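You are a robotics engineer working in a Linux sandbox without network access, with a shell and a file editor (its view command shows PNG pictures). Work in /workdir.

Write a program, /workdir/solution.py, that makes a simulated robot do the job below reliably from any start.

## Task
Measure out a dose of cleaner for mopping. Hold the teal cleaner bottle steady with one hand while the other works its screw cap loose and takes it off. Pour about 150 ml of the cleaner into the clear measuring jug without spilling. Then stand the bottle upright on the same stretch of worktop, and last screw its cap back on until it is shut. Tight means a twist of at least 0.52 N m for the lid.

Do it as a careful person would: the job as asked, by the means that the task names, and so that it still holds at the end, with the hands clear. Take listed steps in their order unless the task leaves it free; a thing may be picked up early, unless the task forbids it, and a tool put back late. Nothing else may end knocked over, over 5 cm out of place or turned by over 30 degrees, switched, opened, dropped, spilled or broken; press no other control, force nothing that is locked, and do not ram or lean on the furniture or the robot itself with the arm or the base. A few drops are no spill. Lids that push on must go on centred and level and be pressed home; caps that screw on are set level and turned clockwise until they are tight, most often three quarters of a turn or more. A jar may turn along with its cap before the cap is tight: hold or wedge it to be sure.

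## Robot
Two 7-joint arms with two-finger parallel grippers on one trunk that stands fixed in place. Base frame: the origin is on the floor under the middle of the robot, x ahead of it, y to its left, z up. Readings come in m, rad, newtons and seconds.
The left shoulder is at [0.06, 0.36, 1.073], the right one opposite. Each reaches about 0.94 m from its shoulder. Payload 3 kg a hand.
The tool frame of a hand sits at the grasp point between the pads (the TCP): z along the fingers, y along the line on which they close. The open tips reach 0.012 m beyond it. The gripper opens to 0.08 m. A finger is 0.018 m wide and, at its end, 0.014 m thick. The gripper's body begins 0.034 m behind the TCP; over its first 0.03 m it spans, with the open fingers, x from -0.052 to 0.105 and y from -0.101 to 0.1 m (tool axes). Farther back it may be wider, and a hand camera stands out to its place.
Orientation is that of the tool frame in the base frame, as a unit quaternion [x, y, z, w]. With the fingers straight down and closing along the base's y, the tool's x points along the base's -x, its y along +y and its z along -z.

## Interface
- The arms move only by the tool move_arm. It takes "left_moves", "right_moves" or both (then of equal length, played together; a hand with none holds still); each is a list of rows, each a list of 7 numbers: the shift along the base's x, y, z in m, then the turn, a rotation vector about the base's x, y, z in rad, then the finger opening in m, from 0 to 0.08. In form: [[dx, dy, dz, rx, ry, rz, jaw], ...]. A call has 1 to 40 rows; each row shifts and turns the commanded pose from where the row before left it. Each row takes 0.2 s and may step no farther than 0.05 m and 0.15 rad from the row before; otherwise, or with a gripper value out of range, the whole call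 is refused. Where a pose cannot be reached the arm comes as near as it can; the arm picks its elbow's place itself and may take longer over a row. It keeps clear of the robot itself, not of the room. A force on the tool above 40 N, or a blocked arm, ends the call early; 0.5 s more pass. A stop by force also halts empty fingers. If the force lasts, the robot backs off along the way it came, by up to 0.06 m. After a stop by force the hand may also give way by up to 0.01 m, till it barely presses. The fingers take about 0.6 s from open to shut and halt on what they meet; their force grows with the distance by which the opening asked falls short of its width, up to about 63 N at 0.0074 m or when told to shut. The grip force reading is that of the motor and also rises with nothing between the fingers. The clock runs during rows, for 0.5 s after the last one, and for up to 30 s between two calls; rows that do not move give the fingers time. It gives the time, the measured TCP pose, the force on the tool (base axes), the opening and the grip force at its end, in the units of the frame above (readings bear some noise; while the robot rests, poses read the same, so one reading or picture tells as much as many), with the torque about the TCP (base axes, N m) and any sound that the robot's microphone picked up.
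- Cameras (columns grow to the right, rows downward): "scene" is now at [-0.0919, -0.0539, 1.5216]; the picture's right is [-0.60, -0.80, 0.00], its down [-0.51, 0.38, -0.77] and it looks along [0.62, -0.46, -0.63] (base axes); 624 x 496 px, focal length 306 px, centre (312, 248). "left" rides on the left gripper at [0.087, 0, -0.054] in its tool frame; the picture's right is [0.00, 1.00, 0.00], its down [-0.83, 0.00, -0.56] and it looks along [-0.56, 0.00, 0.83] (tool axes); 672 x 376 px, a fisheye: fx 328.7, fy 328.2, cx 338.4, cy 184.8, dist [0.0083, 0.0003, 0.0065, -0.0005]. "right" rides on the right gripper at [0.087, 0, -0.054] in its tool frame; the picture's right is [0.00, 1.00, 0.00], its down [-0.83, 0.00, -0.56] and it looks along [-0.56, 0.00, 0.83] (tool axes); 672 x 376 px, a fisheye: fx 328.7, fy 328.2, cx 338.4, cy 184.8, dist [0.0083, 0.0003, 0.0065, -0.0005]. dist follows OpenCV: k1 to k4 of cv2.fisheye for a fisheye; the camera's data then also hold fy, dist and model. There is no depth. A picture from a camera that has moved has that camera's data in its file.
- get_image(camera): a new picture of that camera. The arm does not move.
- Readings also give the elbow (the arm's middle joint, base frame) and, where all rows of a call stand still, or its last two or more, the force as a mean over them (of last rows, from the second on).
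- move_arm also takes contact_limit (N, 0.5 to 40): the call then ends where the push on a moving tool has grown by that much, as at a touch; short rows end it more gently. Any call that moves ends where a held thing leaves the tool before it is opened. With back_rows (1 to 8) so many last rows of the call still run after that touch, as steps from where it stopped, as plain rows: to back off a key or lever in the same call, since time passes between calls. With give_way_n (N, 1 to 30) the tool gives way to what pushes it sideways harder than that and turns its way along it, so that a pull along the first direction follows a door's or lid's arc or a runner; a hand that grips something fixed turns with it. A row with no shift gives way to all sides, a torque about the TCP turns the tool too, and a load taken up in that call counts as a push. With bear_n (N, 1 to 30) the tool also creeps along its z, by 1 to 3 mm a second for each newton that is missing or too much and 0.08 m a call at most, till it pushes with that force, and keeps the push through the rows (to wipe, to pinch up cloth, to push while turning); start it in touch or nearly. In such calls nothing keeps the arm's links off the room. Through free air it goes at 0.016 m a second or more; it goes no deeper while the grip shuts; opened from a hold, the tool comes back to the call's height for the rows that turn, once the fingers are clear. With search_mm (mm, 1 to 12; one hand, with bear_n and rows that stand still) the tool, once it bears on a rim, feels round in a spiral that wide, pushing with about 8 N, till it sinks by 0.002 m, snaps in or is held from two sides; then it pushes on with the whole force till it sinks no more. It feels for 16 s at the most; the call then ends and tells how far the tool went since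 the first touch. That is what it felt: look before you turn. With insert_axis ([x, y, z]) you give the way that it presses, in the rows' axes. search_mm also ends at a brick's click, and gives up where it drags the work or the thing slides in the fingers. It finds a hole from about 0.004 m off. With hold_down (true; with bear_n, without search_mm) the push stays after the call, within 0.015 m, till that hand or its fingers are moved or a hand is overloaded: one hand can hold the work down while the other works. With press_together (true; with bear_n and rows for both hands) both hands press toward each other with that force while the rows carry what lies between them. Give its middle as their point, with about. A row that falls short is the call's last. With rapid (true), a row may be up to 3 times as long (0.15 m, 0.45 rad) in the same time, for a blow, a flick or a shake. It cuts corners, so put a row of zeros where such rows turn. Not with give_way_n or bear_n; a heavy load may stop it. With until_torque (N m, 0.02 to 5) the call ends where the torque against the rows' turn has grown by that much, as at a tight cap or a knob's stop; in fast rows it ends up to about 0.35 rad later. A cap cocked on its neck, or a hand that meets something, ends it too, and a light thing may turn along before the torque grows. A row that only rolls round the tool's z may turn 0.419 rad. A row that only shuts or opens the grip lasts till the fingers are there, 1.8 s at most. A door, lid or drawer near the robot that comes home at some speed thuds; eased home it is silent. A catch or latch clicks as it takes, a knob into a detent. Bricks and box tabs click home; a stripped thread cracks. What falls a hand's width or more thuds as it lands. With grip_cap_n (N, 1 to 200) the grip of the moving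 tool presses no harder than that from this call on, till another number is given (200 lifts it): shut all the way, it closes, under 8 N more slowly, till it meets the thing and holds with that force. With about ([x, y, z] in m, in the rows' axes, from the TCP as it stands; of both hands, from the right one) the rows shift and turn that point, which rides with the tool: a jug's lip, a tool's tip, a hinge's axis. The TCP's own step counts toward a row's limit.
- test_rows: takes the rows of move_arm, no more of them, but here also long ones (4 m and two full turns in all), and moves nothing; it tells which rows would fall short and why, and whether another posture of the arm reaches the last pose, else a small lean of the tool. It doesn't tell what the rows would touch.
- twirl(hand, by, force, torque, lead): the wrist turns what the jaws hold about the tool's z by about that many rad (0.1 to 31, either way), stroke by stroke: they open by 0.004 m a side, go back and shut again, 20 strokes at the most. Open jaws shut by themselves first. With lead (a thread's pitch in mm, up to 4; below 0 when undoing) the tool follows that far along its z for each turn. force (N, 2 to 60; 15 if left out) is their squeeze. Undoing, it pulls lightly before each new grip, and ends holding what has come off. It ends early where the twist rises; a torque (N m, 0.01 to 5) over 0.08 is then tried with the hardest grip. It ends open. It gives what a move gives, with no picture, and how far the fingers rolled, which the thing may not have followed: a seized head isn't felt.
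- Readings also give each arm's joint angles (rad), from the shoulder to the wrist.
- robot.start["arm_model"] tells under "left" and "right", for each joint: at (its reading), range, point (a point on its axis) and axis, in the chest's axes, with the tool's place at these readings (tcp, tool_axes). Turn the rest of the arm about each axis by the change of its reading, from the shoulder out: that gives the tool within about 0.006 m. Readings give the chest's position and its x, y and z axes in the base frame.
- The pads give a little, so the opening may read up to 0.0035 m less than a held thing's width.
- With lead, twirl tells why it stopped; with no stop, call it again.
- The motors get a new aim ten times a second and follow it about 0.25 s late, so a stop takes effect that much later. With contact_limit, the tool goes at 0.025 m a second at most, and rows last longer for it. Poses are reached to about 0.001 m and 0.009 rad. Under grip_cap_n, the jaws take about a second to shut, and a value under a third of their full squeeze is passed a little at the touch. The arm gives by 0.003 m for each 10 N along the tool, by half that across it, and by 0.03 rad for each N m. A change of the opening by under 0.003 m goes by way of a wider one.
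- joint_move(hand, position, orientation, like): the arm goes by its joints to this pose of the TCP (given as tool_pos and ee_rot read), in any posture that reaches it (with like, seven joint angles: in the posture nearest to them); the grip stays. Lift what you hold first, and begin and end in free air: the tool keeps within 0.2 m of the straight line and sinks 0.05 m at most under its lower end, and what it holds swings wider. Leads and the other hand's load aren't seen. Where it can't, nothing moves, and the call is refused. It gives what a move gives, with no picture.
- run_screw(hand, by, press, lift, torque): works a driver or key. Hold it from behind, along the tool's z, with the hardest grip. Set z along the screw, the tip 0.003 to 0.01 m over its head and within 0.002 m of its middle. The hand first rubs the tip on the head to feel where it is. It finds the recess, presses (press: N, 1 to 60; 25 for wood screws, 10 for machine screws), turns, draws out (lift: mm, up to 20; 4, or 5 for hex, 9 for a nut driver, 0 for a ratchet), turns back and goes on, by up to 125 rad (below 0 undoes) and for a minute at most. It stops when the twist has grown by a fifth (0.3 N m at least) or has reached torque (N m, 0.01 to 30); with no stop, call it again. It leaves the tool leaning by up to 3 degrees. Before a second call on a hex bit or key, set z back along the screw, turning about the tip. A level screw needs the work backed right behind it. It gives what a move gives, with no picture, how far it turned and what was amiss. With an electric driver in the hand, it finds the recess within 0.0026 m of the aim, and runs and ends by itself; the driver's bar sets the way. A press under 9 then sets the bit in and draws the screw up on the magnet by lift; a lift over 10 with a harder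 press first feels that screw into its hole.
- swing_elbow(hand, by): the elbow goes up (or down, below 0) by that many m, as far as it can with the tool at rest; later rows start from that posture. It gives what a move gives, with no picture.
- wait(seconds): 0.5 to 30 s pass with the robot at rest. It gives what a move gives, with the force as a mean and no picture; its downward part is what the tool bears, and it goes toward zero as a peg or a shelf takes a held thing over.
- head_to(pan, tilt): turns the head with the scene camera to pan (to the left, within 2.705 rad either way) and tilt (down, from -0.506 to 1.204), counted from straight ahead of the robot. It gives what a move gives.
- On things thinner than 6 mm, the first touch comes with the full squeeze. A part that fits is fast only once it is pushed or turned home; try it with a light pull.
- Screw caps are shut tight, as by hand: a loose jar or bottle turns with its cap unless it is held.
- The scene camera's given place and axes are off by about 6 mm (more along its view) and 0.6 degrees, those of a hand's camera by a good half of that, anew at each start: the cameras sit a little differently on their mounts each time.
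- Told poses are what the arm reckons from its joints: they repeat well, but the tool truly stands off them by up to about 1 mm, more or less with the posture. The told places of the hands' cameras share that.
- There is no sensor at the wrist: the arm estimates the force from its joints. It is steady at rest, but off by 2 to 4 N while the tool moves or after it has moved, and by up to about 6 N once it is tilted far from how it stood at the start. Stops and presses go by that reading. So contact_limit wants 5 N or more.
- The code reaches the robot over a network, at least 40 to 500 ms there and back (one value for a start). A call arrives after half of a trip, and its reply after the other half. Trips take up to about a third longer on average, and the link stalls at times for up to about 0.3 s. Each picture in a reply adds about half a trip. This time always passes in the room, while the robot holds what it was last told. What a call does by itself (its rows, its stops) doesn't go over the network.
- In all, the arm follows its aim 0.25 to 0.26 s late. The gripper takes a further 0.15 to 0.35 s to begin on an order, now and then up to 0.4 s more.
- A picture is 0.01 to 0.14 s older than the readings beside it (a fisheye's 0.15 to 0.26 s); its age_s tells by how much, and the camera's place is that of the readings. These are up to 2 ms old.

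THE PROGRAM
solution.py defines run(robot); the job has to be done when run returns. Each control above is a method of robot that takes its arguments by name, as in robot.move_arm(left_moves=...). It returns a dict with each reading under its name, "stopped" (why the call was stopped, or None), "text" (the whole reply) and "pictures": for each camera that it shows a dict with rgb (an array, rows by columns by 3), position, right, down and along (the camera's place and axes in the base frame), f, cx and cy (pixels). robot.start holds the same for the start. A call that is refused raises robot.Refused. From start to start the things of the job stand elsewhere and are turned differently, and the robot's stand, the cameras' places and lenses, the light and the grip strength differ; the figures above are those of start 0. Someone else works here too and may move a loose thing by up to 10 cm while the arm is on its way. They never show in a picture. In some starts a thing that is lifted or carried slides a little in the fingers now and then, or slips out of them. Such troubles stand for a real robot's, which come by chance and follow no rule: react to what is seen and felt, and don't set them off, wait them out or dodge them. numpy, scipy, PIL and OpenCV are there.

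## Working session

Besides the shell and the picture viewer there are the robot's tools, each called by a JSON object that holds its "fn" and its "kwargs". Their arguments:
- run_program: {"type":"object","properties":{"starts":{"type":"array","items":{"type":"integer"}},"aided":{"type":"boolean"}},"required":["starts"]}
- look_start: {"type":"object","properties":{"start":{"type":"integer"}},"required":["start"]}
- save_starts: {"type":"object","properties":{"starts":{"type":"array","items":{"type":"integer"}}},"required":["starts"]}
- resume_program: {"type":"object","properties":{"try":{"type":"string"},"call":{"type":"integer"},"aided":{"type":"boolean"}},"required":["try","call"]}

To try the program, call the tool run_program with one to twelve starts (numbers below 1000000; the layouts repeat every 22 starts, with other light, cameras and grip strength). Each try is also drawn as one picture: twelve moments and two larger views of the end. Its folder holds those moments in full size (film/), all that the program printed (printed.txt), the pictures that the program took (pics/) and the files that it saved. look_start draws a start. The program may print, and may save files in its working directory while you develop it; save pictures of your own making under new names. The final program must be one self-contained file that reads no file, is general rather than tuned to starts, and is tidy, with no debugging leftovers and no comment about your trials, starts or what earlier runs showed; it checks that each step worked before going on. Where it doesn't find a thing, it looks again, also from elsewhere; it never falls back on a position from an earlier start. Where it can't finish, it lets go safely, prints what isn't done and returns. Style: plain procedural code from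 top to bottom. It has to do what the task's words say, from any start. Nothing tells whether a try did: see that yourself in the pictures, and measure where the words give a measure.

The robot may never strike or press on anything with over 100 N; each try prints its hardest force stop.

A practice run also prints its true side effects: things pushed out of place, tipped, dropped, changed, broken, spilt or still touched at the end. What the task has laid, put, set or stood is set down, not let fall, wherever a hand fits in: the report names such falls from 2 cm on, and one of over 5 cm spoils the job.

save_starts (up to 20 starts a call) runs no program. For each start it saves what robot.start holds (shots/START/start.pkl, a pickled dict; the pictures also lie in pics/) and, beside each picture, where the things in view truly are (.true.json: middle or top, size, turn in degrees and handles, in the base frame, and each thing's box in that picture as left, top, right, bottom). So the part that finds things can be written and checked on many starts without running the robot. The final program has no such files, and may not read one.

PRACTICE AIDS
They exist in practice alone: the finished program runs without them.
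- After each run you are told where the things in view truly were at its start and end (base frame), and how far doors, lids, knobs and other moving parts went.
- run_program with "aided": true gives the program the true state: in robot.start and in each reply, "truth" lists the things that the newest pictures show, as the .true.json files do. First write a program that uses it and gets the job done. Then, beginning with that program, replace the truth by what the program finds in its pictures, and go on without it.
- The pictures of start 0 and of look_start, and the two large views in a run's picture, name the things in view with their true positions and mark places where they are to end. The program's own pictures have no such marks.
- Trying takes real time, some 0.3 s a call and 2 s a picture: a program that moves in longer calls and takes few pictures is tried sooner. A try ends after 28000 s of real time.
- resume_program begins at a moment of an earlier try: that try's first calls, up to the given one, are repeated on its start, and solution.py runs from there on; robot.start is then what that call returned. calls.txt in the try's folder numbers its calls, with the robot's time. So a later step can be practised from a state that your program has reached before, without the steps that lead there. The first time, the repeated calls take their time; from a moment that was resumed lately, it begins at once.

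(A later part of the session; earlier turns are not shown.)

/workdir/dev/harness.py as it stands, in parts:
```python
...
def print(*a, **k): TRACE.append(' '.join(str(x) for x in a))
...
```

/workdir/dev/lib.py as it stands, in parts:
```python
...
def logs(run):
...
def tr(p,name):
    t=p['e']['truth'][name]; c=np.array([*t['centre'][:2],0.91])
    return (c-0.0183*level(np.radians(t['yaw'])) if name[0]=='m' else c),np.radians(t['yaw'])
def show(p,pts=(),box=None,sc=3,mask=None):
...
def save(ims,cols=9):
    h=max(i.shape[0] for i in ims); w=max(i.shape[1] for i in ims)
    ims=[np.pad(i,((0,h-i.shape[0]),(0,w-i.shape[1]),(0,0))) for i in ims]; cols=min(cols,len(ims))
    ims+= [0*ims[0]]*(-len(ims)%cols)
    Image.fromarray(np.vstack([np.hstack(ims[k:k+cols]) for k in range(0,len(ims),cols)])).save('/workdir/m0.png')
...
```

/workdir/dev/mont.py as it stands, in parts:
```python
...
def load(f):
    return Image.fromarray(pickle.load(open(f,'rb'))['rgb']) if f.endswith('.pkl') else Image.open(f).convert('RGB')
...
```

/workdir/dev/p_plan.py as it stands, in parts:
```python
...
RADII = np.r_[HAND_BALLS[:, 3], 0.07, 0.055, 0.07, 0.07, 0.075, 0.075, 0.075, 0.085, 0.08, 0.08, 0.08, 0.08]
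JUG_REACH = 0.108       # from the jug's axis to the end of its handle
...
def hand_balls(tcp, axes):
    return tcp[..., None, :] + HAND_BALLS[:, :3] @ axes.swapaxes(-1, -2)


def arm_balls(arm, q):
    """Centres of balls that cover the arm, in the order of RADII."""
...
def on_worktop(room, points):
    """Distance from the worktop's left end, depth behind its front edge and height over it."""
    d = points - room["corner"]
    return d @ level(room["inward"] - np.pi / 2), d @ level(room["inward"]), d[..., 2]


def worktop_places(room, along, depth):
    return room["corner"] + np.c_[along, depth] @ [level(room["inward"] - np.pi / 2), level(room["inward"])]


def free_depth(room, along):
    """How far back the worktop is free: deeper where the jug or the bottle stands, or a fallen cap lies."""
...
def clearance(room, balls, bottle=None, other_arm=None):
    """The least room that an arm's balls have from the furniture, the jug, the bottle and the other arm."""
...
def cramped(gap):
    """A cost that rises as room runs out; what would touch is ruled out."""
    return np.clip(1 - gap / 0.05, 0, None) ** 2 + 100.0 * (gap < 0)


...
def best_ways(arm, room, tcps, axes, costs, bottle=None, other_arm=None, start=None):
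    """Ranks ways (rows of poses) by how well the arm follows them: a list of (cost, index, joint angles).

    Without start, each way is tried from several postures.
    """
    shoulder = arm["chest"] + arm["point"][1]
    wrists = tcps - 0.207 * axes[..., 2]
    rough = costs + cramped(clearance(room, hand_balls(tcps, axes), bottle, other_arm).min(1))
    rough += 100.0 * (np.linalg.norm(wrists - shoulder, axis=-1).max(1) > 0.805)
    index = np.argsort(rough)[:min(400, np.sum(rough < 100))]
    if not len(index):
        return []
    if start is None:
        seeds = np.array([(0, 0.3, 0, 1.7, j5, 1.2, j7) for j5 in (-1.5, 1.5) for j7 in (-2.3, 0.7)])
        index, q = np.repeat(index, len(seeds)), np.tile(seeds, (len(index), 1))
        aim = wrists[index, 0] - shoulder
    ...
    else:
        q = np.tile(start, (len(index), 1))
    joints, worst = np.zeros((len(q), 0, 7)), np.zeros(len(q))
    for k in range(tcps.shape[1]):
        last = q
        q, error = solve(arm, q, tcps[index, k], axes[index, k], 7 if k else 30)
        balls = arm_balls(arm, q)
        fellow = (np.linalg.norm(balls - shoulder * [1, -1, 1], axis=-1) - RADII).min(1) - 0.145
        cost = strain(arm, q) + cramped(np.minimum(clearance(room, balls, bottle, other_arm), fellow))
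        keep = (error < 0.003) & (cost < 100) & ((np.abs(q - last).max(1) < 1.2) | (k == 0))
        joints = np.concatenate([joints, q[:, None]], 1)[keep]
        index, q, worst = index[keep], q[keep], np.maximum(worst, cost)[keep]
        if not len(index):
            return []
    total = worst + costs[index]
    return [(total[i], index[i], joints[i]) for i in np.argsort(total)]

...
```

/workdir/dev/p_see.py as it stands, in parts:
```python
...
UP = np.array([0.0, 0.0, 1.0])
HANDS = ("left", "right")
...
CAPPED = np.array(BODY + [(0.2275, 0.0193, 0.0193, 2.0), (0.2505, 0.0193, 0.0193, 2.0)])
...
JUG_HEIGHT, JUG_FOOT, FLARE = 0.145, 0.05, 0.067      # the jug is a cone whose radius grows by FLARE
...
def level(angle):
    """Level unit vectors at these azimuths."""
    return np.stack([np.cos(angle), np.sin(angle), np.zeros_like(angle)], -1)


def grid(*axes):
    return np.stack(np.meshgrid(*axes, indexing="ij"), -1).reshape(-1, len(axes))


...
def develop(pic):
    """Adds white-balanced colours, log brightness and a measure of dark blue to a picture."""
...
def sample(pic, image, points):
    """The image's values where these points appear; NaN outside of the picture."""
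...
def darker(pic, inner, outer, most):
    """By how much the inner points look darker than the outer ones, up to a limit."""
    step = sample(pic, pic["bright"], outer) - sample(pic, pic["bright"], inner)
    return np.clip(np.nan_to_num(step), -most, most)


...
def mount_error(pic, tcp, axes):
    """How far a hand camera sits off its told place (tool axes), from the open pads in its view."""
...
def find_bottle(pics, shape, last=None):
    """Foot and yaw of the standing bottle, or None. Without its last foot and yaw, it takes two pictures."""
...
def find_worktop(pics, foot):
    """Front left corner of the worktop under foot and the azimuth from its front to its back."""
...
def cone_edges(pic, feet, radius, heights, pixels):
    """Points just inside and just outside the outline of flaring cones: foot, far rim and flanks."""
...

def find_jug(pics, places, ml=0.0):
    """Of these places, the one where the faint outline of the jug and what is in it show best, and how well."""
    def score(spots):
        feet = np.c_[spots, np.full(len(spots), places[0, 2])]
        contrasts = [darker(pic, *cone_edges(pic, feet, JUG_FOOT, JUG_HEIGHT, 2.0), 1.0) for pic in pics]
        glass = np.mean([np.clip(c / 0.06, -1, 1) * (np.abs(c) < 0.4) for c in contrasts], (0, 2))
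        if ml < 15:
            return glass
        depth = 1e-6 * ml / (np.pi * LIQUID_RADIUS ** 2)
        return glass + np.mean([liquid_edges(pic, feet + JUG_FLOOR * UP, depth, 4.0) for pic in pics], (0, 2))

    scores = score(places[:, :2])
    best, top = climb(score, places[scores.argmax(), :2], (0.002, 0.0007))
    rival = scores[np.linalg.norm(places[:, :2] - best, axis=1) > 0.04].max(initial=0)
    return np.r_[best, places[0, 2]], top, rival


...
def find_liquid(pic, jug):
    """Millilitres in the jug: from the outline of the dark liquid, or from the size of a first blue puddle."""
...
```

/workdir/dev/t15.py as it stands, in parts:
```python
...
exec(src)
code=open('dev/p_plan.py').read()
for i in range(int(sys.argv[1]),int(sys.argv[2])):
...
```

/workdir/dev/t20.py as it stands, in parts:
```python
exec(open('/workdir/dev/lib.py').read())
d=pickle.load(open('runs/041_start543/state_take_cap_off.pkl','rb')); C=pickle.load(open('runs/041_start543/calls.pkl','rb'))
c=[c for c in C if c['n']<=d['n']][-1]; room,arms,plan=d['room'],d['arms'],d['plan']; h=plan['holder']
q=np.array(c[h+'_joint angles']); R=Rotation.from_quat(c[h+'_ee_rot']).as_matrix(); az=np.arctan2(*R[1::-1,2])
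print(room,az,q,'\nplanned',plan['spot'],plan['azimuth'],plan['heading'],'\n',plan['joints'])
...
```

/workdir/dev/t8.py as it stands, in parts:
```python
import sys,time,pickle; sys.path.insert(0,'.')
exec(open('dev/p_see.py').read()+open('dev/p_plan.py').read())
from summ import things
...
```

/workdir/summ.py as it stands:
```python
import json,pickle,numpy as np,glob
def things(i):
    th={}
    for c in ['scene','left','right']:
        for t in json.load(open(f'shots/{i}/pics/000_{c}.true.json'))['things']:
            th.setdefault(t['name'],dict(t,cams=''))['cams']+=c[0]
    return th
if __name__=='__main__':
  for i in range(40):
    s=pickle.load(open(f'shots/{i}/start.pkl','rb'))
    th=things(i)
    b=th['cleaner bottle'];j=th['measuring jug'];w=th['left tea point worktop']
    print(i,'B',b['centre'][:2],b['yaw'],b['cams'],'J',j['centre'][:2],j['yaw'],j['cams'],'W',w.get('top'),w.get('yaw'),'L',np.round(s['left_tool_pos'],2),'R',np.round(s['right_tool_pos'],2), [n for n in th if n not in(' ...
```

```bash
cd /workdir && cat dev/t5.py; ls shots | wc -l; cat > dev/t21.py <<'E'
exec(open('/workdir/dev/lib.py').read())
for f in sorted(glob.glob('runs/0[34]*/state_take_cap_off.pkl')):
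    try:
        d=pickle.load(open(f,'rb')); C=pickle.load(open(f.replace('state_take_cap_off','calls'),'rb'))
        c=[c for c in C if c['n']<=d['n']][-1]
    except Exception as e: continue
    room,arms,plan=d['room'],d['arms'],d['plan']; h=plan['holder']
    q=np.array(c[h+'_joint angles']); b=arm_balls(arms[h],q); 
    al,de,he=on_worktop(room,b)
    def beyond(a, b): return np.hypot(np.maximum(a, 0), np.maximum(b, 0)) + np.minimum(np.maximum(a, b), 0)
    g=dict(wall=al+0.22,top=beyond(-de,he),back=beyond(free_depth(room,al)-de,he-0.245),jug=beyond(np.linalg.norm((b-room['jug'])[:,:2],axis=1)-JUG_REACH,he-JUG_HEIGHT))
    k=min(g,key=lambda k:(g[k]-RADII).min())
    print(f.split('/')[1],'now %.0f planned %.0f'%(1e3*clearance(room,b),1e3*clearance(room,arm_balls(arms[h],plan['joints'][1]))),k,(g[k]-RADII).argmin())
E
python3 dev/t21.py | sort -k3 -n | head -20
```

```text
import sys,time,pickle; sys.path.insert(0,'dev'); sys.path.insert(0,'.')
from p_see import *
from summ import things
np.set_printoptions(precision=1,suppress=True,linewidth=200)
E=[];WW=[];M=[]
for i in range(int(sys.argv[1]),int(sys.argv[2])):
    t0=time.time()
    s=pickle.load(open(f'shots/{i}/start.pkl','rb')); th=things(i)
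    pics={k:develop(p) for k,p in s['pictures'].items()}; ms=[]
    for h in HANDS:
        R=Rotation.from_quat(s[h+'_ee_rot']).as_matrix()
        d,sc=mount_error(pics[h],np.array(s[h+'_tool_pos']),R); pics[h]['position']=pics[h]['position']+R@d; ms.append(round(float(sc),2)); M.append(d*1000)
    P=list(pics.values())
    r=find_bottle(P,CAPPED)
    if r is None: print(i,'no bottle'); continue
    foot,yaw=r; share=0; b=th['cleaner bottle']; w=th['left tea point worktop']
    eb=(foot-[*b['centre'][:2],0.91])*1000; ey=(np.degrees(yaw)-b['yaw']+90)%180-90
    corner,ang,fs,es=find_worktop(P,foot)
    a=np.radians(w['yaw']+90); tc=np.array(w['top'])-0.298*level(a)+0.3735*level(a+np.pi/2)
    g=grid(np.arange(0.05,0.75,0.005),np.arange(0.05,0.5,0.005))
    places=corner+g[:,:1]*level(ang-np.pi/2)+g[:,1:]*level(ang)
    places=places[np.linalg.norm(places-foot,axis=1)>0.08]
    j,top,riv=find_jug(P,places); ej=(j[:2]-th['measuring jug']['centre'][:2]+0.0183*level(np.radians(th['measuring jug']['yaw']))[:2])*1000
    E.append([*eb,ey,*ej])
    WW.append([*((corner-tc)@level(a)*1000,(corner-tc)@level(a+np.pi/2)*1000),np.degrees(ang-a),fs,es,top,top-riv,share])
    if len(sys.argv)>3: print(i,ms,'B',eb,'%.1f %.2f'%(ey,share),'W',(corner-tc)[:2]*1000,'%.1f %.2f %.2f'%(np.degrees(ang-a),fs,es),'J',ej,'%.2f %.2f'%(top,riv),'%.1fs'%(time.time()-t0))
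print(np.mean(E,0),np.std(E,0),np.mean(M,0),np.std(M,0))
np.set_printoptions(precision=2);print(np.abs(E).max(0));print(np.min(WW,0),np.max(WW,0),np.mean(WW,0))
60
041_start543 now 1 planned 29 jug 3
041_start536 now 13 planned 28 jug 3
037_start312 now 16 planned 15 jug 3
041_start541 now 17 planned 15 jug 3
030_start220 now 22 planned 20 jug 3
037_start308 now 22 planned 20 jug 3
041_start540 now 24 planned 13 jug 3
037_start307 now 26 planned 22 jug 3
030_start213 now 29 planned 31 jug 3
030_start216 now 29 planned 23 jug 3
030_start219 now 29 planned 21 jug 3
030_start212 now 30 planned 33 jug 3
037_start301 now 31 planned 30 jug 3
041_start533 now 31 planned 30 jug 3
030_start214 now 40 planned 43 top 9
037_start311 now 40 planned 44 jug 3
041_start542 now 41 planned 31 jug 3
037_start303 now 43 planned 47 jug 3
037_start310 now 43 planned 42 top 9
041_start544 now 44 planned 43 top 8
```

```bash
cd /workdir && cat > dev/t22.py <<'E'
exec(open('/workdir/dev/lib.py').read())
from summ import things
out={}
for i in sorted(int(d.split('/')[1]) for d in glob.glob('shots/*')):
    s=pickle.load(open(f'shots/{i}/start.pkl','rb')); th=things(i)
    pics={k:develop(p) for k,p in s['pictures'].items()}
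    for h in HANDS:
        R=Rotation.from_quat(s[h+'_ee_rot']).as_matrix()
        d,sc=mount_error(pics[h],np.array(s[h+'_tool_pos']),R); pics[h]['position']=pics[h]['position']+R@d*(sc>0.5)
    P=list(pics.values()); foot,yaw=find_bottle(P,CAPPED); corner,ang,fs,es=find_worktop(P,foot)
    places=worktop_places(dict(corner=corner,inward=ang),*grid(np.arange(0.05,0.75,0.005),np.arange(0.05,0.5,0.005)).T)
    places=places[np.linalg.norm(places-foot,axis=1)>0.08]
    true=np.r_[th['measuring jug']['centre'][:2],0.91]-0.0183*level(np.radians(th['measuring jug']['yaw']))
    j,top,riv=find_jug(P,places)
    out[i]=[{k:v for k,v in p.items() if k in('position','right','down','along','f','fy','cx','cy','dist','model','bright')} for p in P],places,true
    if top<0.65 or top-riv<0.2: print(i,i%22,'%.2f %.2f err %.0f'%(top,riv,1e3*np.linalg.norm((j-true)[:2])),['%.2f'%find_jug([p],j+grid([0],[0],[0]))[1] for p in P],flush=True)
pickle.dump(out,open('/tmp/t22.pkl','wb'))
E
time python3 dev/t22.py
```

```text
4 4 0.75 0.58 err 1 ['0.82', '0.95', '0.51']
15 15 0.57 0.41 err 8 ['0.69', '0.93', '0.36']
16 16 0.64 0.42 err 3 ['0.85', '0.96', '0.86']
20 20 0.62 0.31 err 9 ['0.25', '1.00', '0.70']
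26 4 0.72 0.59 err 6 ['0.81', '0.95', '0.55']
37 15 0.46 0.38 err 10 ['0.59', '0.81', '0.48']
565 15 0.57 0.37 err 3 ['0.61', '0.78', '0.47']
587 15 0.60 0.42 err 4 ['0.62', '0.79', '0.56']
609 15 0.52 0.38 err 5 ['0.61', '0.88', '0.39']
631 15 0.42 0.41 err 459 ['0.50', '0.60', '0.36']
653 15 0.55 0.38 err 5 ['0.53', '0.92', '0.43']
675 15 0.46 0.40 err 10 ['0.61', '0.73', '0.30']
697 15 0.53 0.35 err 10 ['0.47', '0.83', '0.44']
719 15 0.44 0.39 err 459 ['0.49', '0.59', '0.27']
741 15 0.47 0.40 err 457 ['0.56', '0.64', '0.27']
763 15 0.59 0.45 err 12 ['0.64', '0.81', '0.46']
785 15 0.48 0.39 err 4 ['0.54', '0.89', '0.31']
807 15 0.43 0.41 err 5 ['0.43', '0.78', '0.40']
829 15 0.55 0.47 err 9 ['0.63', '0.80', '0.29']
851 15 0.55 0.36 err 6 ['0.53', '0.91', '0.58']
real	2m18.672s
user	2m2.293s
sys	0m18.614s
```

```bash
cd /workdir && cat > dev/t23.py <<'E'
exec(open('/workdir/dev/lib.py').read())
D=pickle.load(open('/tmp/t22.pkl','rb'))
for i,(P,places,true) in D.items():
    s=pickle.load(open(f'shots/{i}/start.pkl','rb'))
    for p,raw in zip(P,s['pictures'].values()): p.update(rgb=raw['rgb'],colour=develop(raw)['colour'])
pickle.dump(D,open('/tmp/t23.pkl','wb'))
ims=[]
for i in (741,631):
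    P,places,true=D[i]; j=find_jug(P,places)[0]; print(j,true)
    for p in P:
        ims.append(show(p,[cone_edges(p,f[None],JUG_FOOT,JUG_HEIGHT,0)[0][0] for f in (j,true)],sc=1))
save(ims,3)
E
python3 dev/t23.py
```

```text
[0.9732 0.1576 0.9076] [ 0.7276 -0.2273  0.91  ]
[0.9915 0.1477 0.9109] [ 0.7276 -0.2273  0.91  ]
```

View /workdir/m0.png

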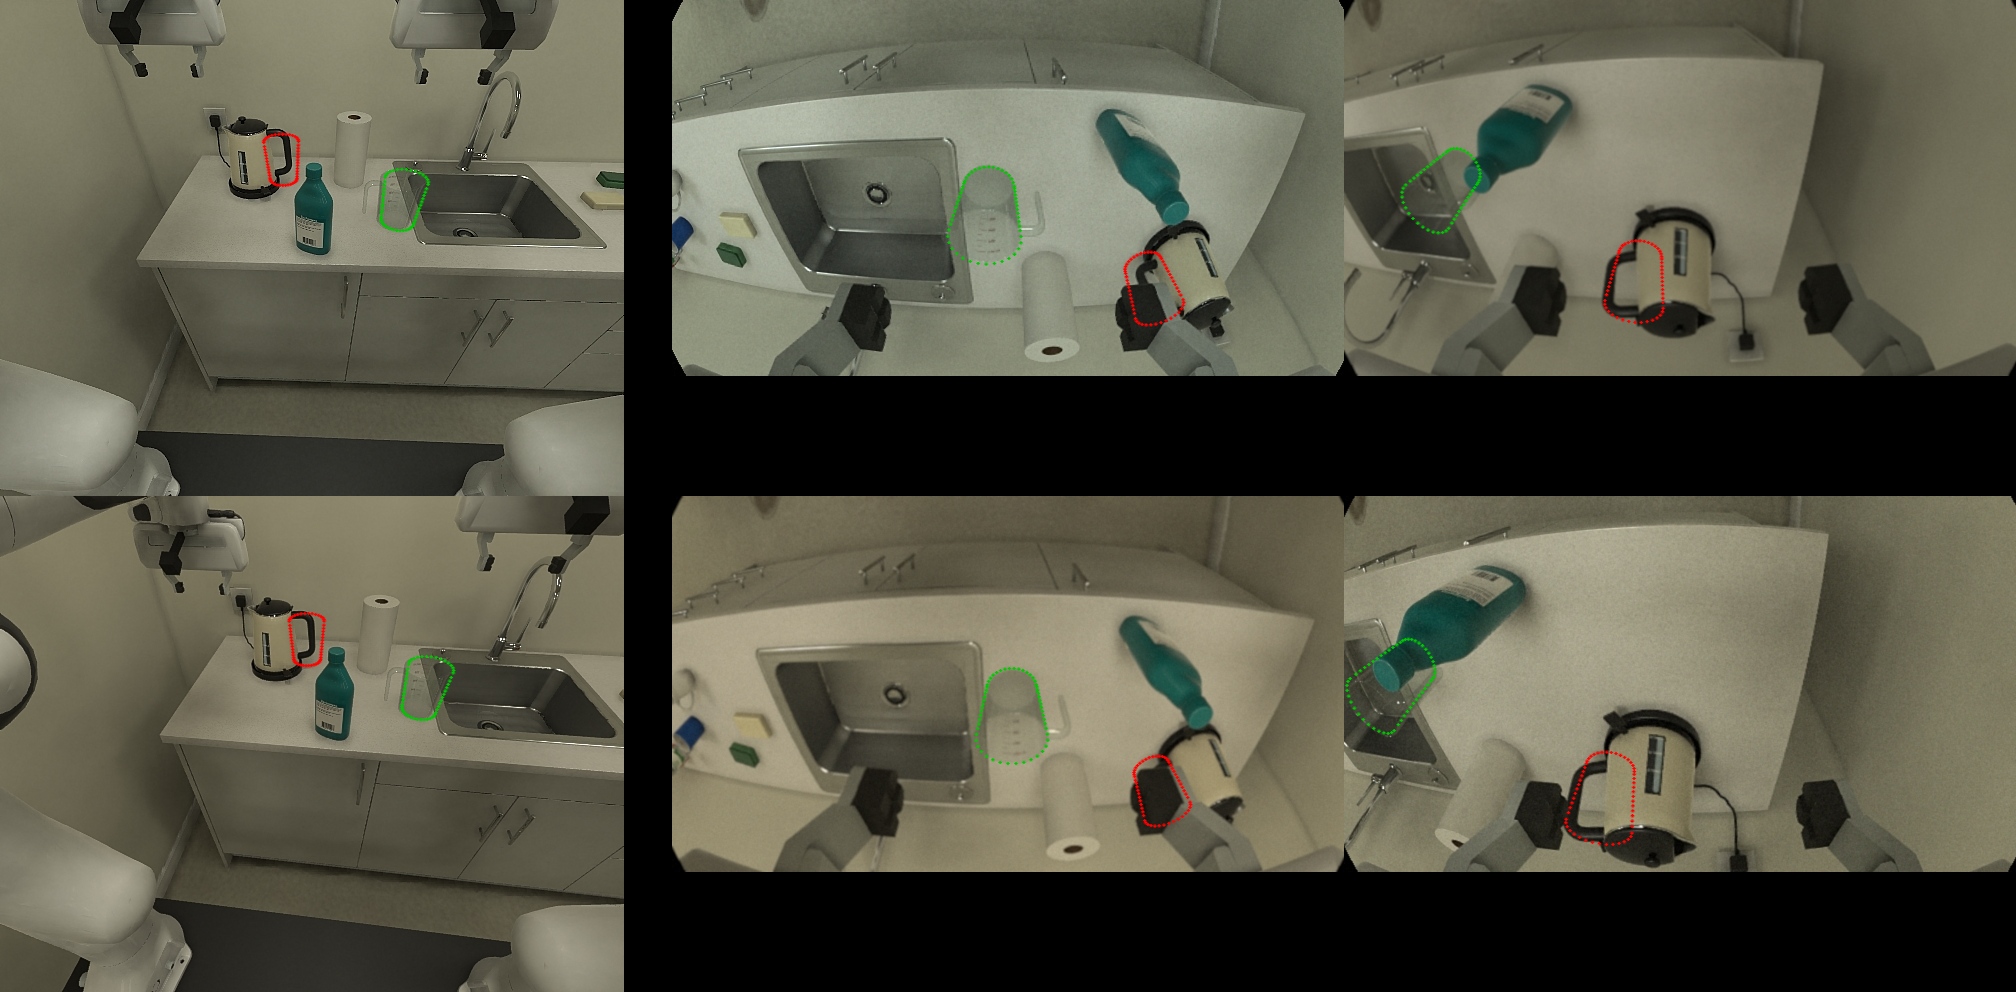

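```bash
cd /workdir && cat > dev/t24.py <<'E'
exec(open('/workdir/dev/lib.py').read())
D=pickle.load(open('/tmp/t23.pkl','rb'))
def variants(pic,feet):
    i2,o2=cone_edges(pic,feet,JUG_FOOT,JUG_HEIGHT,2.0)
    B=pic['bright']; bi,bo=sample(pic,B,i2),sample(pic,B,o2)
    c=np.clip(np.nan_to_num(bo-bi),-1,1); g=np.clip(c/0.06,-1,1)
    if 'rough' not in pic:
        for k in (5,7,9): pic['r%d'%k]=cv2.morphologyEx(B,cv2.MORPH_GRADIENT,cv2.getStructuringElement(cv2.MORPH_ELLIPSE,(k,k)))
        pic['rough']=1
    out={'old':g*(np.abs(c)<0.4),'c.25':g*(np.abs(c)<0.25)}
    for k in (5,7,9):
        r=np.nan_to_num(sample(pic,pic['r%d'%k],i2))
        for t in (0.4,0.6): out['r%d_%.1f'%(k,t)]=g*(np.abs(c)<0.4)*(r<t)
    bi=np.nan_to_num(bi)
    for t in (-0.5,-0.8): out['abs%.1f'%t]=g*(np.abs(c)<0.4)*(bi>t)
    r=np.nan_to_num(sample(pic,pic['r7'],i2))
    out['both']=g*(np.abs(c)<0.4)*(bi>-0.8)*(r<0.5)
    out['both5']=g*(np.abs(c)<0.4)*(bi>-0.5)*(r<0.5)
    return {k:v.mean(1) for k,v in out.items()}
R={}
for i,(P,places,true) in D.items():
    V=[variants(p,places) for p in P]; near=np.linalg.norm((places-true)[:,:2],axis=1)
    for k in V[0]:
        s=np.mean([v[k] for v in V],0); b=s.argmax()
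        R.setdefault(k,[]).append((i,s[near<0.02].max(),s[near>0.045].max(),s[near>0.1].max(),near[s.argmax()]))
for k,v in R.items():
    v=np.array(v); print('%-8s'%k,'true min',np.sort(v[:,1])[:3].round(2),'rival max',np.sort(v[:,2])[-3:].round(2),'far max',np.sort(v[:,3])[-2:].round(2),'margin',np.sort(v[:,1]-v[:,2])[:5].round(2),'err',(1e3*np.sort(v[:,4])[-3:]).round(0))
E
time python3 dev/t24.py
```

```text
old      true min [0.29 0.39 0.41] rival max [0.57 0.58 0.59] far max [0.58 0.59] margin [-0.14 -0.01 -0.    0.    0.02] err [454. 457. 458.]
c.25     true min [0.31 0.37 0.39] rival max [0.56 0.58 0.59] far max [0.58 0.59] margin [-0.11 -0.    0.    0.01  0.02] err [ 14. 260. 451.]
r5_0.4   true min [0.33 0.4  0.41] rival max [0.56 0.57 0.58] far max [0.57 0.58] margin [-0.05  0.04  0.04  0.05  0.06] err [ 13.  14. 261.]
r5_0.6   true min [0.31 0.4  0.4 ] rival max [0.56 0.57 0.58] far max [0.57 0.58] margin [-0.09  0.04  0.05  0.05  0.05] err [ 13.  14. 261.]
r7_0.4   true min [0.34 0.4  0.4 ] rival max [0.54 0.56 0.59] far max [0.56 0.59] margin [-0.04  0.03  0.04  0.05  0.05] err [ 13.  14. 261.]
r7_0.6   true min [0.3 0.4 0.4] rival max [0.55 0.57 0.58] far max [0.57 0.58] margin [-0.08  0.03  0.05  0.05  0.06] err [ 13.  14. 261.]
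r9_0.4   true min [0.33 0.38 0.4 ] rival max [0.54 0.56 0.57] far max [0.56 0.57] margin [-0.06 -0.01  0.01  0.04  0.06] err [ 14. 260. 261.]
r9_0.6   true min [0.31 0.39 0.39] rival max [0.56 0.56 0.57] far max [0.56 0.57] margin [-0.08  0.04  0.05  0.05  0.05] err [ 13.  14. 261.]
abs-0.5  true min [0.37 0.45 0.46] rival max [0.56 0.56 0.57] far max [0.56 0.57] margin [-0.02  0.07  0.09  0.12  0.12] err [ 11.  14. 261.]
abs-0.8  true min [0.31 0.39 0.39] rival max [0.56 0.56 0.57] far max [0.56 0.57] margin [-0.08 -0.03  0.02  0.06  0.06] err [ 14. 261. 454.]
both     true min [0.32 0.38 0.4 ] rival max [0.54 0.55 0.56] far max [0.55 0.56] margin [-0.05  0.05  0.05  0.06  0.07] err [ 13.  14. 261.]
both5    true min [0.36 0.45 0.46] rival max [0.54 0.55 0.56] far max [0.55 0.56] margin [-0.01  0.09  0.11  0.13  0.13] err [ 11.  14. 261.]
real	0m52.935s
user	0m51.867s
sys	0m2.877s
```

```bash
cd /workdir && cat > dev/t25.py <<'E'
exec(open('/workdir/dev/lib.py').read())
D=pickle.load(open('/tmp/t23.pkl','rb'))
def g(pic,i2,o2):
    B=pic['bright']; bi,bo=sample(pic,B,i2),sample(pic,B,o2)
    c=np.clip(np.nan_to_num(bo-bi),-1,1)
    return np.clip(c/0.06,-1,1)*(np.abs(c)<0.4)*(np.nan_to_num(bi)>-0.5)
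def parts(pic,feet):
    e=g(pic,*cone_edges(pic,feet,JUG_FOOT,JUG_HEIGHT,2.0))
    flat=g(pic,*cone_edges(pic,feet,JUG_FOOT,0.003,2.0))
    rim=g(pic,*cone_edges(pic,feet+(JUG_HEIGHT-0.002)*UP,JUG_FOOT+FLARE*JUG_HEIGHT,0.002,2.0))
    up=g(pic,*cone_edges(pic,feet+(JUG_HEIGHT+0.02)*UP,0.056,0.05,2.0))
    return np.c_[e[:,:16].mean(1),e[:,16:32].mean(1),e[:,32:44].mean(1),e[:,44:].mean(1),flat[:,16:32].mean(1),rim[:,:16].mean(1),up[:,32:].mean(1)]
out={}
for i,(P,places,true) in D.items():
    V=np.array([parts(p,places) for p in P],np.float32); out[i]=V,np.linalg.norm((places-true)[:,:2],axis=1),places
pickle.dump(out,open('/tmp/t25.pkl','wb'))
T=[];F=[]
for i,(V,near,places) in out.items():
    s=(V.mean(0)[:,:4]@[16,16,12,12])/56; a=np.where(near<0.02,s,-9).argmax(); b=np.where(near>0.045,s,-9).argmax()
    T.append(V.mean(0)[a]); F.append(V.mean(0)[b])
    if s[a]-s[b]<0.22: print(i,i%22,'%.2f %.2f'%(s[a],s[b]),places[b].round(2),V.mean(0)[a].round(2),V.mean(0)[b].round(2))
print(np.mean(T,0),np.std(T,0),'\n',np.mean(F,0),np.std(F,0))
E
time python3 dev/t25.py
```

```text
4 4 0.77 0.57 [ 0.94 -0.1   0.91] [ 1.    0.29  0.86  1.   -0.05 -0.27  0.13] [0.89 0.01 0.8  0.64 0.16 0.13 0.41]
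15 15 0.58 0.41 [ 0.95 -0.1   0.91] [ 0.83  0.29  0.33  0.86 -0.34 -0.18  0.05] [ 0.84  0.06  0.37  0.34  0.12 -0.01  0.4 ]
37 15 0.54 0.36 [ 0.95 -0.08  0.91] [ 0.73  0.18  0.51  0.81 -0.27 -0.23 -0.01] [ 0.83 -0.07  0.27  0.37  0.17 -0.08 -0.13]
39 17 0.64 0.43 [1.01 0.05 0.91] [ 0.87  0.22  0.59  0.93  0.06  0.01 -0.07] [0.41 0.3  0.78 0.26 0.05 0.03 0.14]
631 15 0.45 0.31 [0.97 0.15 0.91] [ 0.76  0.17  0.04  0.79 -0.25 -0.18  0.  ] [0.43 0.08 0.11 0.67 0.23 0.16 0.05]
675 15 0.47 0.38 [ 0.95 -0.1   0.91] [ 0.72  0.11  0.32  0.75 -0.05 -0.18 -0.11] [ 0.78 -0.05  0.49  0.3  -0.08  0.03  0.29]
697 15 0.53 0.34 [ 0.96 -0.1   0.91] [ 0.86  0.11  0.39  0.77 -0.37 -0.18 -0.03] [ 0.79  0.12  0.5  -0.1  -0.07 -0.02  0.45]
719 15 0.47 0.40 [0.98 0.15 0.91] [ 0.94  0.04  0.36  0.53 -0.36 -0.27 -0.11] [0.59 0.29 0.17 0.54 0.23 0.06 0.04]
741 15 0.37 0.38 [ 0.94 -0.08  0.91] [ 0.69  0.1   0.41  0.25 -0.27 -0.24 -0.12] [0.72 0.05 0.35 0.42 0.11 0.1  0.05]
763 15 0.65 0.45 [ 0.95 -0.1   0.91] [ 1.    0.21  0.47  0.95 -0.18 -0.26 -0.06] [ 0.92  0.07  0.5   0.26  0.05 -0.05  0.53]
785 15 0.48 0.36 [ 0.95 -0.09  0.91] [ 0.68  0.27  0.12  0.83 -0.28 -0.23  0.03] [0.82 0.04 0.25 0.28 0.11 0.02 0.04]
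807 15 0.46 0.34 [0.98 0.15 0.91] [ 0.75 -0.02  0.46  0.72 -0.24 -0.18 -0.05] [ 0.52  0.19  0.11  0.53  0.24  0.05 -0.05]
829 15 0.58 0.45 [ 0.95 -0.1   0.91] [ 0.86  0.24  0.37  0.87 -0.28 -0.28 -0.06] [ 0.84 -0.03  0.58  0.44  0.06  0.02  0.31]
851 15 0.56 0.35 [ 0.95 -0.09  0.91] [ 0.85  0.25  0.46  0.67 -0.38 -0.07  0.  ] [0.78 0.03 0.18 0.36 0.1  0.05 0.09]
[ 0.9298  0.4422  0.7634  0.8834 -0.1193 -0.2039  0.0585] [0.0922 0.2033 0.2657 0.1742 0.1305 0.1253 0.1118] 
 [0.5639 0.1182 0.402  0.4274 0.1511 0.0522 0.2159] [0.2383 0.1361 0.2094 0.1734 0.113  0.0902 0.1949]
real	2m4.533s
user	1m57.345s
sys	0m8.280s
```

```bash
cd /workdir && cat > dev/t26.py <<'E'
import pickle,numpy as np,itertools
out=pickle.load(open('/tmp/t25.pkl','rb'))
M={i:(V.mean(0),near) for i,(V,near,pl) in out.items()}
base=np.array([16,16,12,12,0,0,0])/56
res=[]
for a,b,c in itertools.product((0,.2,.3,.45),(0,.2,.3,.45),(0,.2,.3,.45)):
    w=base+[0,0,0,0,-a,-b,-c]; R=[]
    for i,(V,near) in M.items():
        s=V@w; R.append((s[near<0.02].max(),s[near>0.045].max(),near[s.argmax()]))
    R=np.array(R); m=np.sort(R[:,0]-R[:,1])
    res.append((m[:5].mean(),a,b,c,m[:4].round(2),np.sort(R[:,0])[:2].round(2),np.sort(R[:,1])[-2:].round(2),(1e3*np.sort(R[:,2])[-2:]).round(),round(1e3*R[:,2].mean(),1)))
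res.sort(key=lambda r:-r[0])
for r in res[:12]+[r for r in res if r[1:4] in((0,0,0),(.3,.3,0),(0,.3,0),(.3,0,0),(.3,.3,.3),(0,.3,.3),(.2,.2,.2))]: print(*r)
E
python3 dev/t26.py
```

```text
0.30986981454976037 0.45 0.45 0.2 [0.29 0.3  0.3  0.31] [0.63 0.64] [0.45 0.46] [10. 10.] 4.5
0.2988866654956447 0.45 0.45 0.3 [0.28 0.29 0.3  0.31] [0.64 0.64] [0.45 0.49] [10. 10.] 4.7
0.2947993692144051 0.45 0.3 0.2 [0.28 0.28 0.29 0.31] [0.59 0.61] [0.44 0.46] [10. 10.] 4.7
0.2938229920635266 0.3 0.45 0.2 [0.27 0.29 0.29 0.3 ] [0.58 0.6 ] [0.44 0.44] [10. 10.] 4.5
0.29329741882165755 0.45 0.45 0 [0.25 0.28 0.3  0.3 ] [0.61 0.64] [0.47 0.52] [10. 10.] 4.4
0.2921318611170396 0.45 0.3 0.3 [0.28 0.29 0.3  0.3 ] [0.6  0.61] [0.44 0.44] [10. 10.] 4.8
0.28411145297058926 0.45 0.2 0.3 [0.26 0.27 0.28 0.3 ] [0.58 0.59] [0.43 0.44] [10. 11.] 4.9
0.27935081395320593 0.3 0.45 0.3 [0.26 0.28 0.28 0.29] [0.59 0.6 ] [0.43 0.46] [10. 10.] 4.6
0.2762685558510566 0.45 0.2 0.2 [0.26 0.26 0.27 0.29] [0.57 0.59] [0.45 0.46] [10. 11.] 4.8
0.27430758876199307 0.3 0.45 0 [0.22 0.25 0.28 0.3 ] [0.56 0.6 ] [0.47 0.48] [10. 10.] 4.5
0.2687620050473404 0.3 0.3 0.2 [0.23 0.27 0.27 0.27] [0.54 0.57] [0.43 0.43] [10. 11.] 4.6
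0.26787484802841516 0.45 0.3 0 [0.21 0.25 0.27 0.29] [0.57 0.61] [0.49 0.52] [10. 11.] 4.4
0.25848621870923255 0.3 0.3 0.3 [0.24 0.25 0.26 0.27] [0.56 0.57] [0.42 0.43] [10. 10.] 4.8
0.24425083686734333 0.3 0.3 0 [0.19 0.2  0.27 0.27] [0.52 0.57] [0.49 0.49] [10. 11.] 4.5
0.21449244693453826 0.2 0.2 0.2 [0.16 0.21 0.22 0.23] [0.49 0.53] [0.45 0.46] [10. 11.] 4.9
0.1734939828089305 0.3 0 0 [0.1  0.12 0.21 0.22] [0.45 0.52] [0.52 0.55] [10. 11.] 4.9
0.1562835622126503 0 0.3 0 [0.09 0.15 0.17 0.19] [0.44 0.5 ] [0.53 0.54] [10. 11.] 4.8
0.14899578505860905 0 0.3 0.3 [0.12 0.14 0.15 0.17] [0.47 0.5 ] [0.44 0.45] [10. 11.] 4.8
0.07523828649095128 0 0 0 [-0.02  0.07  0.09  0.12] [0.37 0.45] [0.56 0.57] [ 14. 261.] 9.3
```

```bash
cd /workdir && cp dev/p_see.py dev/p_see_v5.py && cp dev/p_plan.py dev/p_plan_v5.py && python3 - <<'E'
def rep(p,pairs):
    s=open(p).read()
    for a,b in pairs:
        assert s.count(a)==1,(p,a)
        s=s.replace(a,b)
    open(p,'w').write(s)
rep('dev/p_see.py',[('''def find_jug(pics, places, ml=0.0):''','''def glass_edges(pic, feet, radius, height):
    """Whether it looks faintly darker inside the outline of these cones than outside, point by point."""
    inner, outer = cone_edges(pic, feet, radius, height, 2.0)
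    step = darker(pic, inner, outer, 1.0)
    return np.clip(step / 0.06, -1, 1) * (np.abs(step) < 0.4) * (sample(pic, pic["bright"], inner) > -0.5)


def jug_likeness(pic, feet):
    """A clear jug is darker within its outline, darker still where two walls overlap, and ends at its rim."""
    rim, radius = feet + JUG_HEIGHT * UP, JUG_FOOT + FLARE * JUG_HEIGHT
    outline = glass_edges(pic, feet, JUG_FOOT, JUG_HEIGHT).mean(1)
    far_floor = glass_edges(pic, feet, JUG_FOOT, 0.003)[:, 16:32].mean(1)
    near_rim = glass_edges(pic, rim - 0.002 * UP, radius, 0.002)[:, :16].mean(1)
    above = glass_edges(pic, rim + 0.02 * UP, 0.056, 0.05)[:, 32:].mean(1)
    return outline - 0.45 * (far_floor + near_rim) - 0.2 * above


def find_jug(pics, places, ml=0.0):'''),
('''        contrasts = [darker(pic, *cone_edges(pic, feet, JUG_FOOT, JUG_HEIGHT, 2.0), 1.0) for pic in pics]
        glass = np.mean([np.clip(c / 0.06, -1, 1) * (np.abs(c) < 0.4) for c in contrasts], (0, 2))
''','''        glass = np.mean([jug_likeness(pic, feet) for pic in pics], 0)
''')])
rep('dev/p_plan.py',[('''    Without start, each way is tried from several postures.
    """
''','''    Without start, each way is tried from several postures. An arm that is a little cramped at start may stay so.
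    """
    grace = 0.0 if start is None else np.clip(0.01 - clearance(room, arm_balls(arm, start)), 0, 0.025)
'''),
('''cramped(clearance(room, hand_balls(tcps, axes), bottle, other_arm).min(1))''','''cramped(clearance(room, hand_balls(tcps, axes), bottle, other_arm).min(1) + grace)'''),
('''cramped(np.minimum(clearance(room, balls, bottle, other_arm), fellow))''','''cramped(np.minimum(clearance(room, balls, bottle, other_arm) + grace, fellow))''')])
E
python3 dev/t20.py | sed -n 15,19p | cut -c1-100
cat > dev/j7.py <<'E'
exec(open('/workdir/dev/lib.py').read())
old={}; exec(open('dev/p_see_v5.py').read(),old)
rng=np.random.default_rng(0); R=[]
for run in sorted(sum([glob.glob(f'runs/{r}*/log.pkl') for r in sys.argv[1:]],[])):
    name=run.split('/')[1]; L=logs(name); ml=0; true=None
    for p in L.values():
        if 'measuring jug' in p['e']['truth']: true=tr(p,'measuring jug')[0]; break
    K=list(L); sets=[]
    for a,b in zip(K,K[1:]+[None]):
        p=L[a]; w=p['e']['who']
        if w.startswith(('check_bottle','things_moved')) and 'take_hold' in w and b==a+1 and L[b]['e']['who']==w: sets.append(('two',[p,L[b]],0))
        if w.startswith(('check_bottle','things_moved')) and p['e']['cam']=='scene': sets.append(('scene',[p],0))
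        if w.startswith(('prepare_pour','carry_to_jug','pour<')) and p['e']['cam']!='scene':
            sets.append(('watch' if ml<15 else 'liquid',[p],ml))
            if w[1]=='o': ml=find_liquid(p,np.r_[true[:2],p['e']['room']['jug'][2]])
    for kind,pics,m in sets:
        t=np.r_[true[:2],pics[0]['e']['room']['jug'][2]]; row=[]
        off=rng.uniform(0.05,0.1)*level(rng.uniform(0,6.3))
        for f in (old['find_jug'],find_jug):
            near,wide=(t+grid(*[np.arange(-far,far+0.001,0.005)]*2,[0]) for far in (0.02,0.12))
            h,fits,_=f(pics,near,m); j,best,rival=f(pics,wide,m); fk=f(pics,near+off,m)[1]
            row+=[fits,best,rival,fk,np.linalg.norm(h-t),np.linalg.norm(j-t)]
        R.append((kind,name,pics[0]['e']['n'],row))
pickle.dump(R,open('/tmp/j7_%s.pkl'%sys.argv[1],'wb'))
E
(timeout 560 python3 dev/j7.py 030 &  timeout 560 python3 dev/j7.py 037; wait); cat > dev/j8.py <<'E'
import pickle,glob,numpy as np
np.set_printoptions(precision=2,suppress=True,linewidth=200)
R=sum([pickle.load(open(f,'rb')) for f in glob.glob('/tmp/j7_*.pkl')],[])
for kind in('two','scene','watch','liquid'):
    A=np.array([r[3] for r in R if r[0]==kind]); print(kind,len(A))
    for tag,X in(('old',A[:,:6]),('new',A[:,6:])):
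        print('  ',tag,'fits',np.percentile(X[:,0],[0,2,10,50]),'rival',np.percentile(X[:,2],[50,98,100]),'fake',np.percentile(X[:,3],[50,98,100]),'margin',np.percentile(X[:,0]-X[:,2],[0,2,10,50]),'err',1e3*np.percentile(X[:,4],[50,90,100]),'far wins',np.sum(X[:,5]>0.035))
E
python3 dev/j8.py
```

```text
   ways (62, 5, 3) -> 25 False
   ways (9, 10, 3) -> 8 True
   ways (1350, 1, 3) -> 1041 False
   ways (1350, 1, 3) -> 882 False
   ways (1350, 1, 3) -> 1167 False
two 73
   old fits [0.28 0.28 0.37 0.67] rival [0.29 0.45 0.47] fake [0.17 0.44 0.48] margin [0.01 0.11 0.15 0.35] err [ 5.39 12.49 25.43] far wins 0
   new fits [0.28 0.31 0.41 0.81] rival [0.32 0.5  0.51] fake [0.22 0.47 0.54] margin [0.08 0.1  0.19 0.48] err [ 4.83  8.83 18.75] far wins 0
scene 48
   old fits [0.64 0.65 0.78 0.97] rival [0.49 0.71 0.78] fake [0.24 0.55 0.69] margin [0.07 0.09 0.21 0.47] err [12.97 23.59 27.7 ] far wins 0
   new fits [0.58 0.65 1.01 1.2 ] rival [0.58 0.69 0.69] fake [0.3  0.64 0.66] margin [0.02 0.09 0.41 0.61] err [10.33 19.91 25.76] far wins 0
watch 225
   old fits [0.51 0.61 0.65 0.9 ] rival [0.39 0.46 0.47] fake [0.24 0.44 0.47] margin [0.11 0.19 0.25 0.51] err [ 5.02  9.36 16.09] far wins 0
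   new fits [0.42 0.43 0.74 1.14] rival [0.48 0.69 0.73] fake [0.3  0.61 0.86] margin [0.05 0.11 0.25 0.61] err [ 5.11  9.66 14.65] far wins 1
liquid 106
   old fits [0.15 1.12 1.38 1.57] rival [0.49 0.65 0.67] fake [0.27 0.6  0.74] margin [-0.18  0.56  0.85  1.09] err [ 4.96  8.55 32.33] far wins 2
   new fits [0.14 1.17 1.45 1.66] rival [0.48 0.76 0.82] fake [0.31 0.67 0.84] margin [-0.12  0.67  0.91  1.13] err [ 5.06  9.16 25.16] far wins 2
```

```bash
cd /workdir && cat >> dev/j8.py <<'E'
for k,n,c,r in R:
    r=np.array(r)
    if k in('watch','liquid') and (r[6]<0.65 or r[6]-r[8]<0.2 or r[0]<0.6 or r[11]>0.035): print(k,n,c,r[:4],r[6:10],(1e3*r[[4,5,10,11]]).round())
E
python3 dev/j8.py | tail -n +13
```

```text
watch 030_start207 67 [0.56 0.56 0.4  0.12] [0.58 0.58 0.35 0.16] [12. 12.  3.  3.]
watch 030_start221 49 [0.59 0.59 0.47 0.36] [0.49 0.49 0.32 0.25] [7. 7. 2. 2.]
watch 030_start221 54 [0.63 0.63 0.41 0.4 ] [0.49 0.49 0.37 0.18] [5. 5. 5. 5.]
watch 030_start221 117 [0.59 0.59 0.46 0.03] [0.51 0.51 0.37 0.28] [4. 4. 5. 5.]
watch 030_start221 121 [0.63 0.63 0.4  0.32] [0.5  0.5  0.36 0.3 ] [7. 7. 4. 4.]
watch 030_start221 124 [0.63 0.63 0.44 0.4 ] [0.5  0.5  0.36 0.25] [7. 7. 4. 4.]
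watch 030_start221 127 [0.66 0.66 0.4  0.16] [0.48 0.48 0.41 0.15] [7. 7. 4. 4.]
watch 030_start221 129 [0.63 0.63 0.42 0.22] [0.47 0.47 0.4  0.2 ] [7. 7. 4. 4.]
watch 030_start221 132 [0.64 0.64 0.42 0.43] [0.52 0.52 0.36 0.21] [7. 7. 4. 4.]
watch 030_start221 135 [0.64 0.64 0.42 0.22] [0.5  0.5  0.36 0.21] [7. 7. 6. 6.]
watch 030_start221 138 [0.63 0.63 0.42 0.19] [0.51 0.51 0.38 0.18] [7. 7. 6. 6.]
watch 030_start221 142 [0.57 0.57 0.39 0.41] [0.43 0.43 0.38 0.22] [10. 10.  4.  4.]
liquid 030_start221 164 [0.15 0.59 0.33 0.  ] [0.14 0.43 0.26 0.  ] [ 16. 172.  22. 139.]
liquid 030_start221 169 [0.22 0.57 0.34 0.5 ] [0.26 0.46 0.39 0.5 ] [ 32. 125.  25. 112.]
watch 037_start309 44 [0.51 0.51 0.4  0.19] [0.46 0.46 0.29 0.16] [16. 16.  7.  7.]
watch 037_start309 48 [0.65 0.65 0.41 0.28] [0.42 0.42 0.32 0.27] [4. 4. 4. 4.]
watch 037_start309 51 [0.65 0.65 0.39 0.35] [0.43 0.43 0.29 0.18] [4. 4. 4. 4.]
watch 037_start309 54 [0.66 0.66 0.4  0.4 ] [0.45 0.45 0.31 0.24] [4. 4. 7. 7.]
watch 037_start309 56 [0.65 0.65 0.42 0.01] [0.42 0.42 0.3  0.14] [4. 4. 4. 4.]
watch 037_start309 59 [0.64 0.64 0.4  0.21] [0.44 0.44 0.3  0.26] [3. 3. 4. 4.]
watch 037_start309 62 [0.66 0.66 0.43 0.17] [0.43 0.43 0.32 0.15] [4. 4. 4. 4.]
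watch 037_start309 65 [0.65 0.65 0.39 0.36] [0.42 0.42 0.29 0.27] [4. 4. 4. 4.]
watch 037_start309 68 [0.68 0.68 0.4  0.11] [0.42 0.35 0.31 0.04] [  6.   6.   3. 138.]
```

```bash
cd /workdir && cat > dev/t27.py <<'E'
exec(open('/workdir/dev/lib.py').read())
D=pickle.load(open('/tmp/t23.pkl','rb'))
def glass_edges(pic, feet, radius, height):
    inner, outer = cone_edges(pic, feet, radius, height, 2.0)
    step = darker(pic, inner, outer, 1.0)
    return np.clip(step / 0.06, -1, 1) * (np.abs(step) < 0.4) * (np.nan_to_num(sample(pic, pic["bright"], inner)) > TH)
if sys.argv[1]=='s':
  for TH in (-9,-1.0):
    R=[]
    for i,(P,places,true) in D.items():
        j,top,riv=find_jug(P,places); R.append((top,riv,np.linalg.norm((j-true)[:2])))
    R=np.array(R); print(TH,np.sort(R[:,0])[:3],np.sort(R[:,1])[-3:],np.sort(R[:,0]-R[:,1])[:5],np.sort(R[:,2])[-3:],flush=True)
else:
  S=[]
  for run in sorted(sum([glob.glob(f'runs/{r}*/log.pkl') for r in ('030','037','041')],[])):
    name=run.split('/')[1]; L=logs(name); k=0
    for p in L.values():
        if 'measuring jug' in p['e']['truth']: true=tr(p,'measuring jug')[0]; break
    for p in L.values():
        w=p['e']['who']
        if w.startswith(('prepare_pour','carry_to_jug','pour<')) and p['e']['cam']!='scene' and k<8:
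            k+=1
            if k in (1,4,8): S.append((name,{a:b for a,b in p.items() if a not in('e','rgb','colour','tint')},np.r_[true[:2],p['e']['room']['jug'][2]]))
  for TH in (-9,-1.0,-0.5):
    R=[]
    for name,p,t in S:
        near,wide=(t+grid(*[np.arange(-far,far+0.001,0.005)]*2,[0]) for far in (0.02,0.12))
        R.append((find_jug([p],near)[1],*find_jug([p],wide)[1:]))
    R=np.array(R); print('watch',TH,len(R),np.sort(R[:,0])[:5],np.sort(R[:,2])[-3:],np.sort(R[:,0]-R[:,2])[:6],flush=True)
E
(timeout 560 python3 dev/t27.py s & timeout 560 python3 dev/t27.py w; wait)
```

```text
watch -9 106 [0.4617 0.4672 0.473  0.4984 0.5467] [0.697  0.7253 0.763 ] [-0.042  -0.0335 -0.0027  0.0036  0.0398  0.0463]
watch -1.0 106 [0.447  0.465  0.5019 0.5053 0.5242] [0.7065 0.7415 0.7474] [0.0194 0.0418 0.0449 0.0469 0.0475 0.0966]
watch -0.5 106 [0.4237 0.4531 0.4556 0.4892 0.5018] [0.6375 0.6757 0.692 ] [0.0457 0.0995 0.1383 0.1386 0.145  0.1461]
-9 [0.6105 0.62   0.626 ] [0.4646 0.4676 0.4719] [0.2081 0.2702 0.2853 0.2909 0.3108] [0.0079 0.0085 0.0091]
-1.0 [0.6105 0.6296 0.6343] [0.452  0.4601 0.4619] [0.2175 0.2983 0.3022 0.3342 0.3459] [0.0079 0.0085 0.0091]
```

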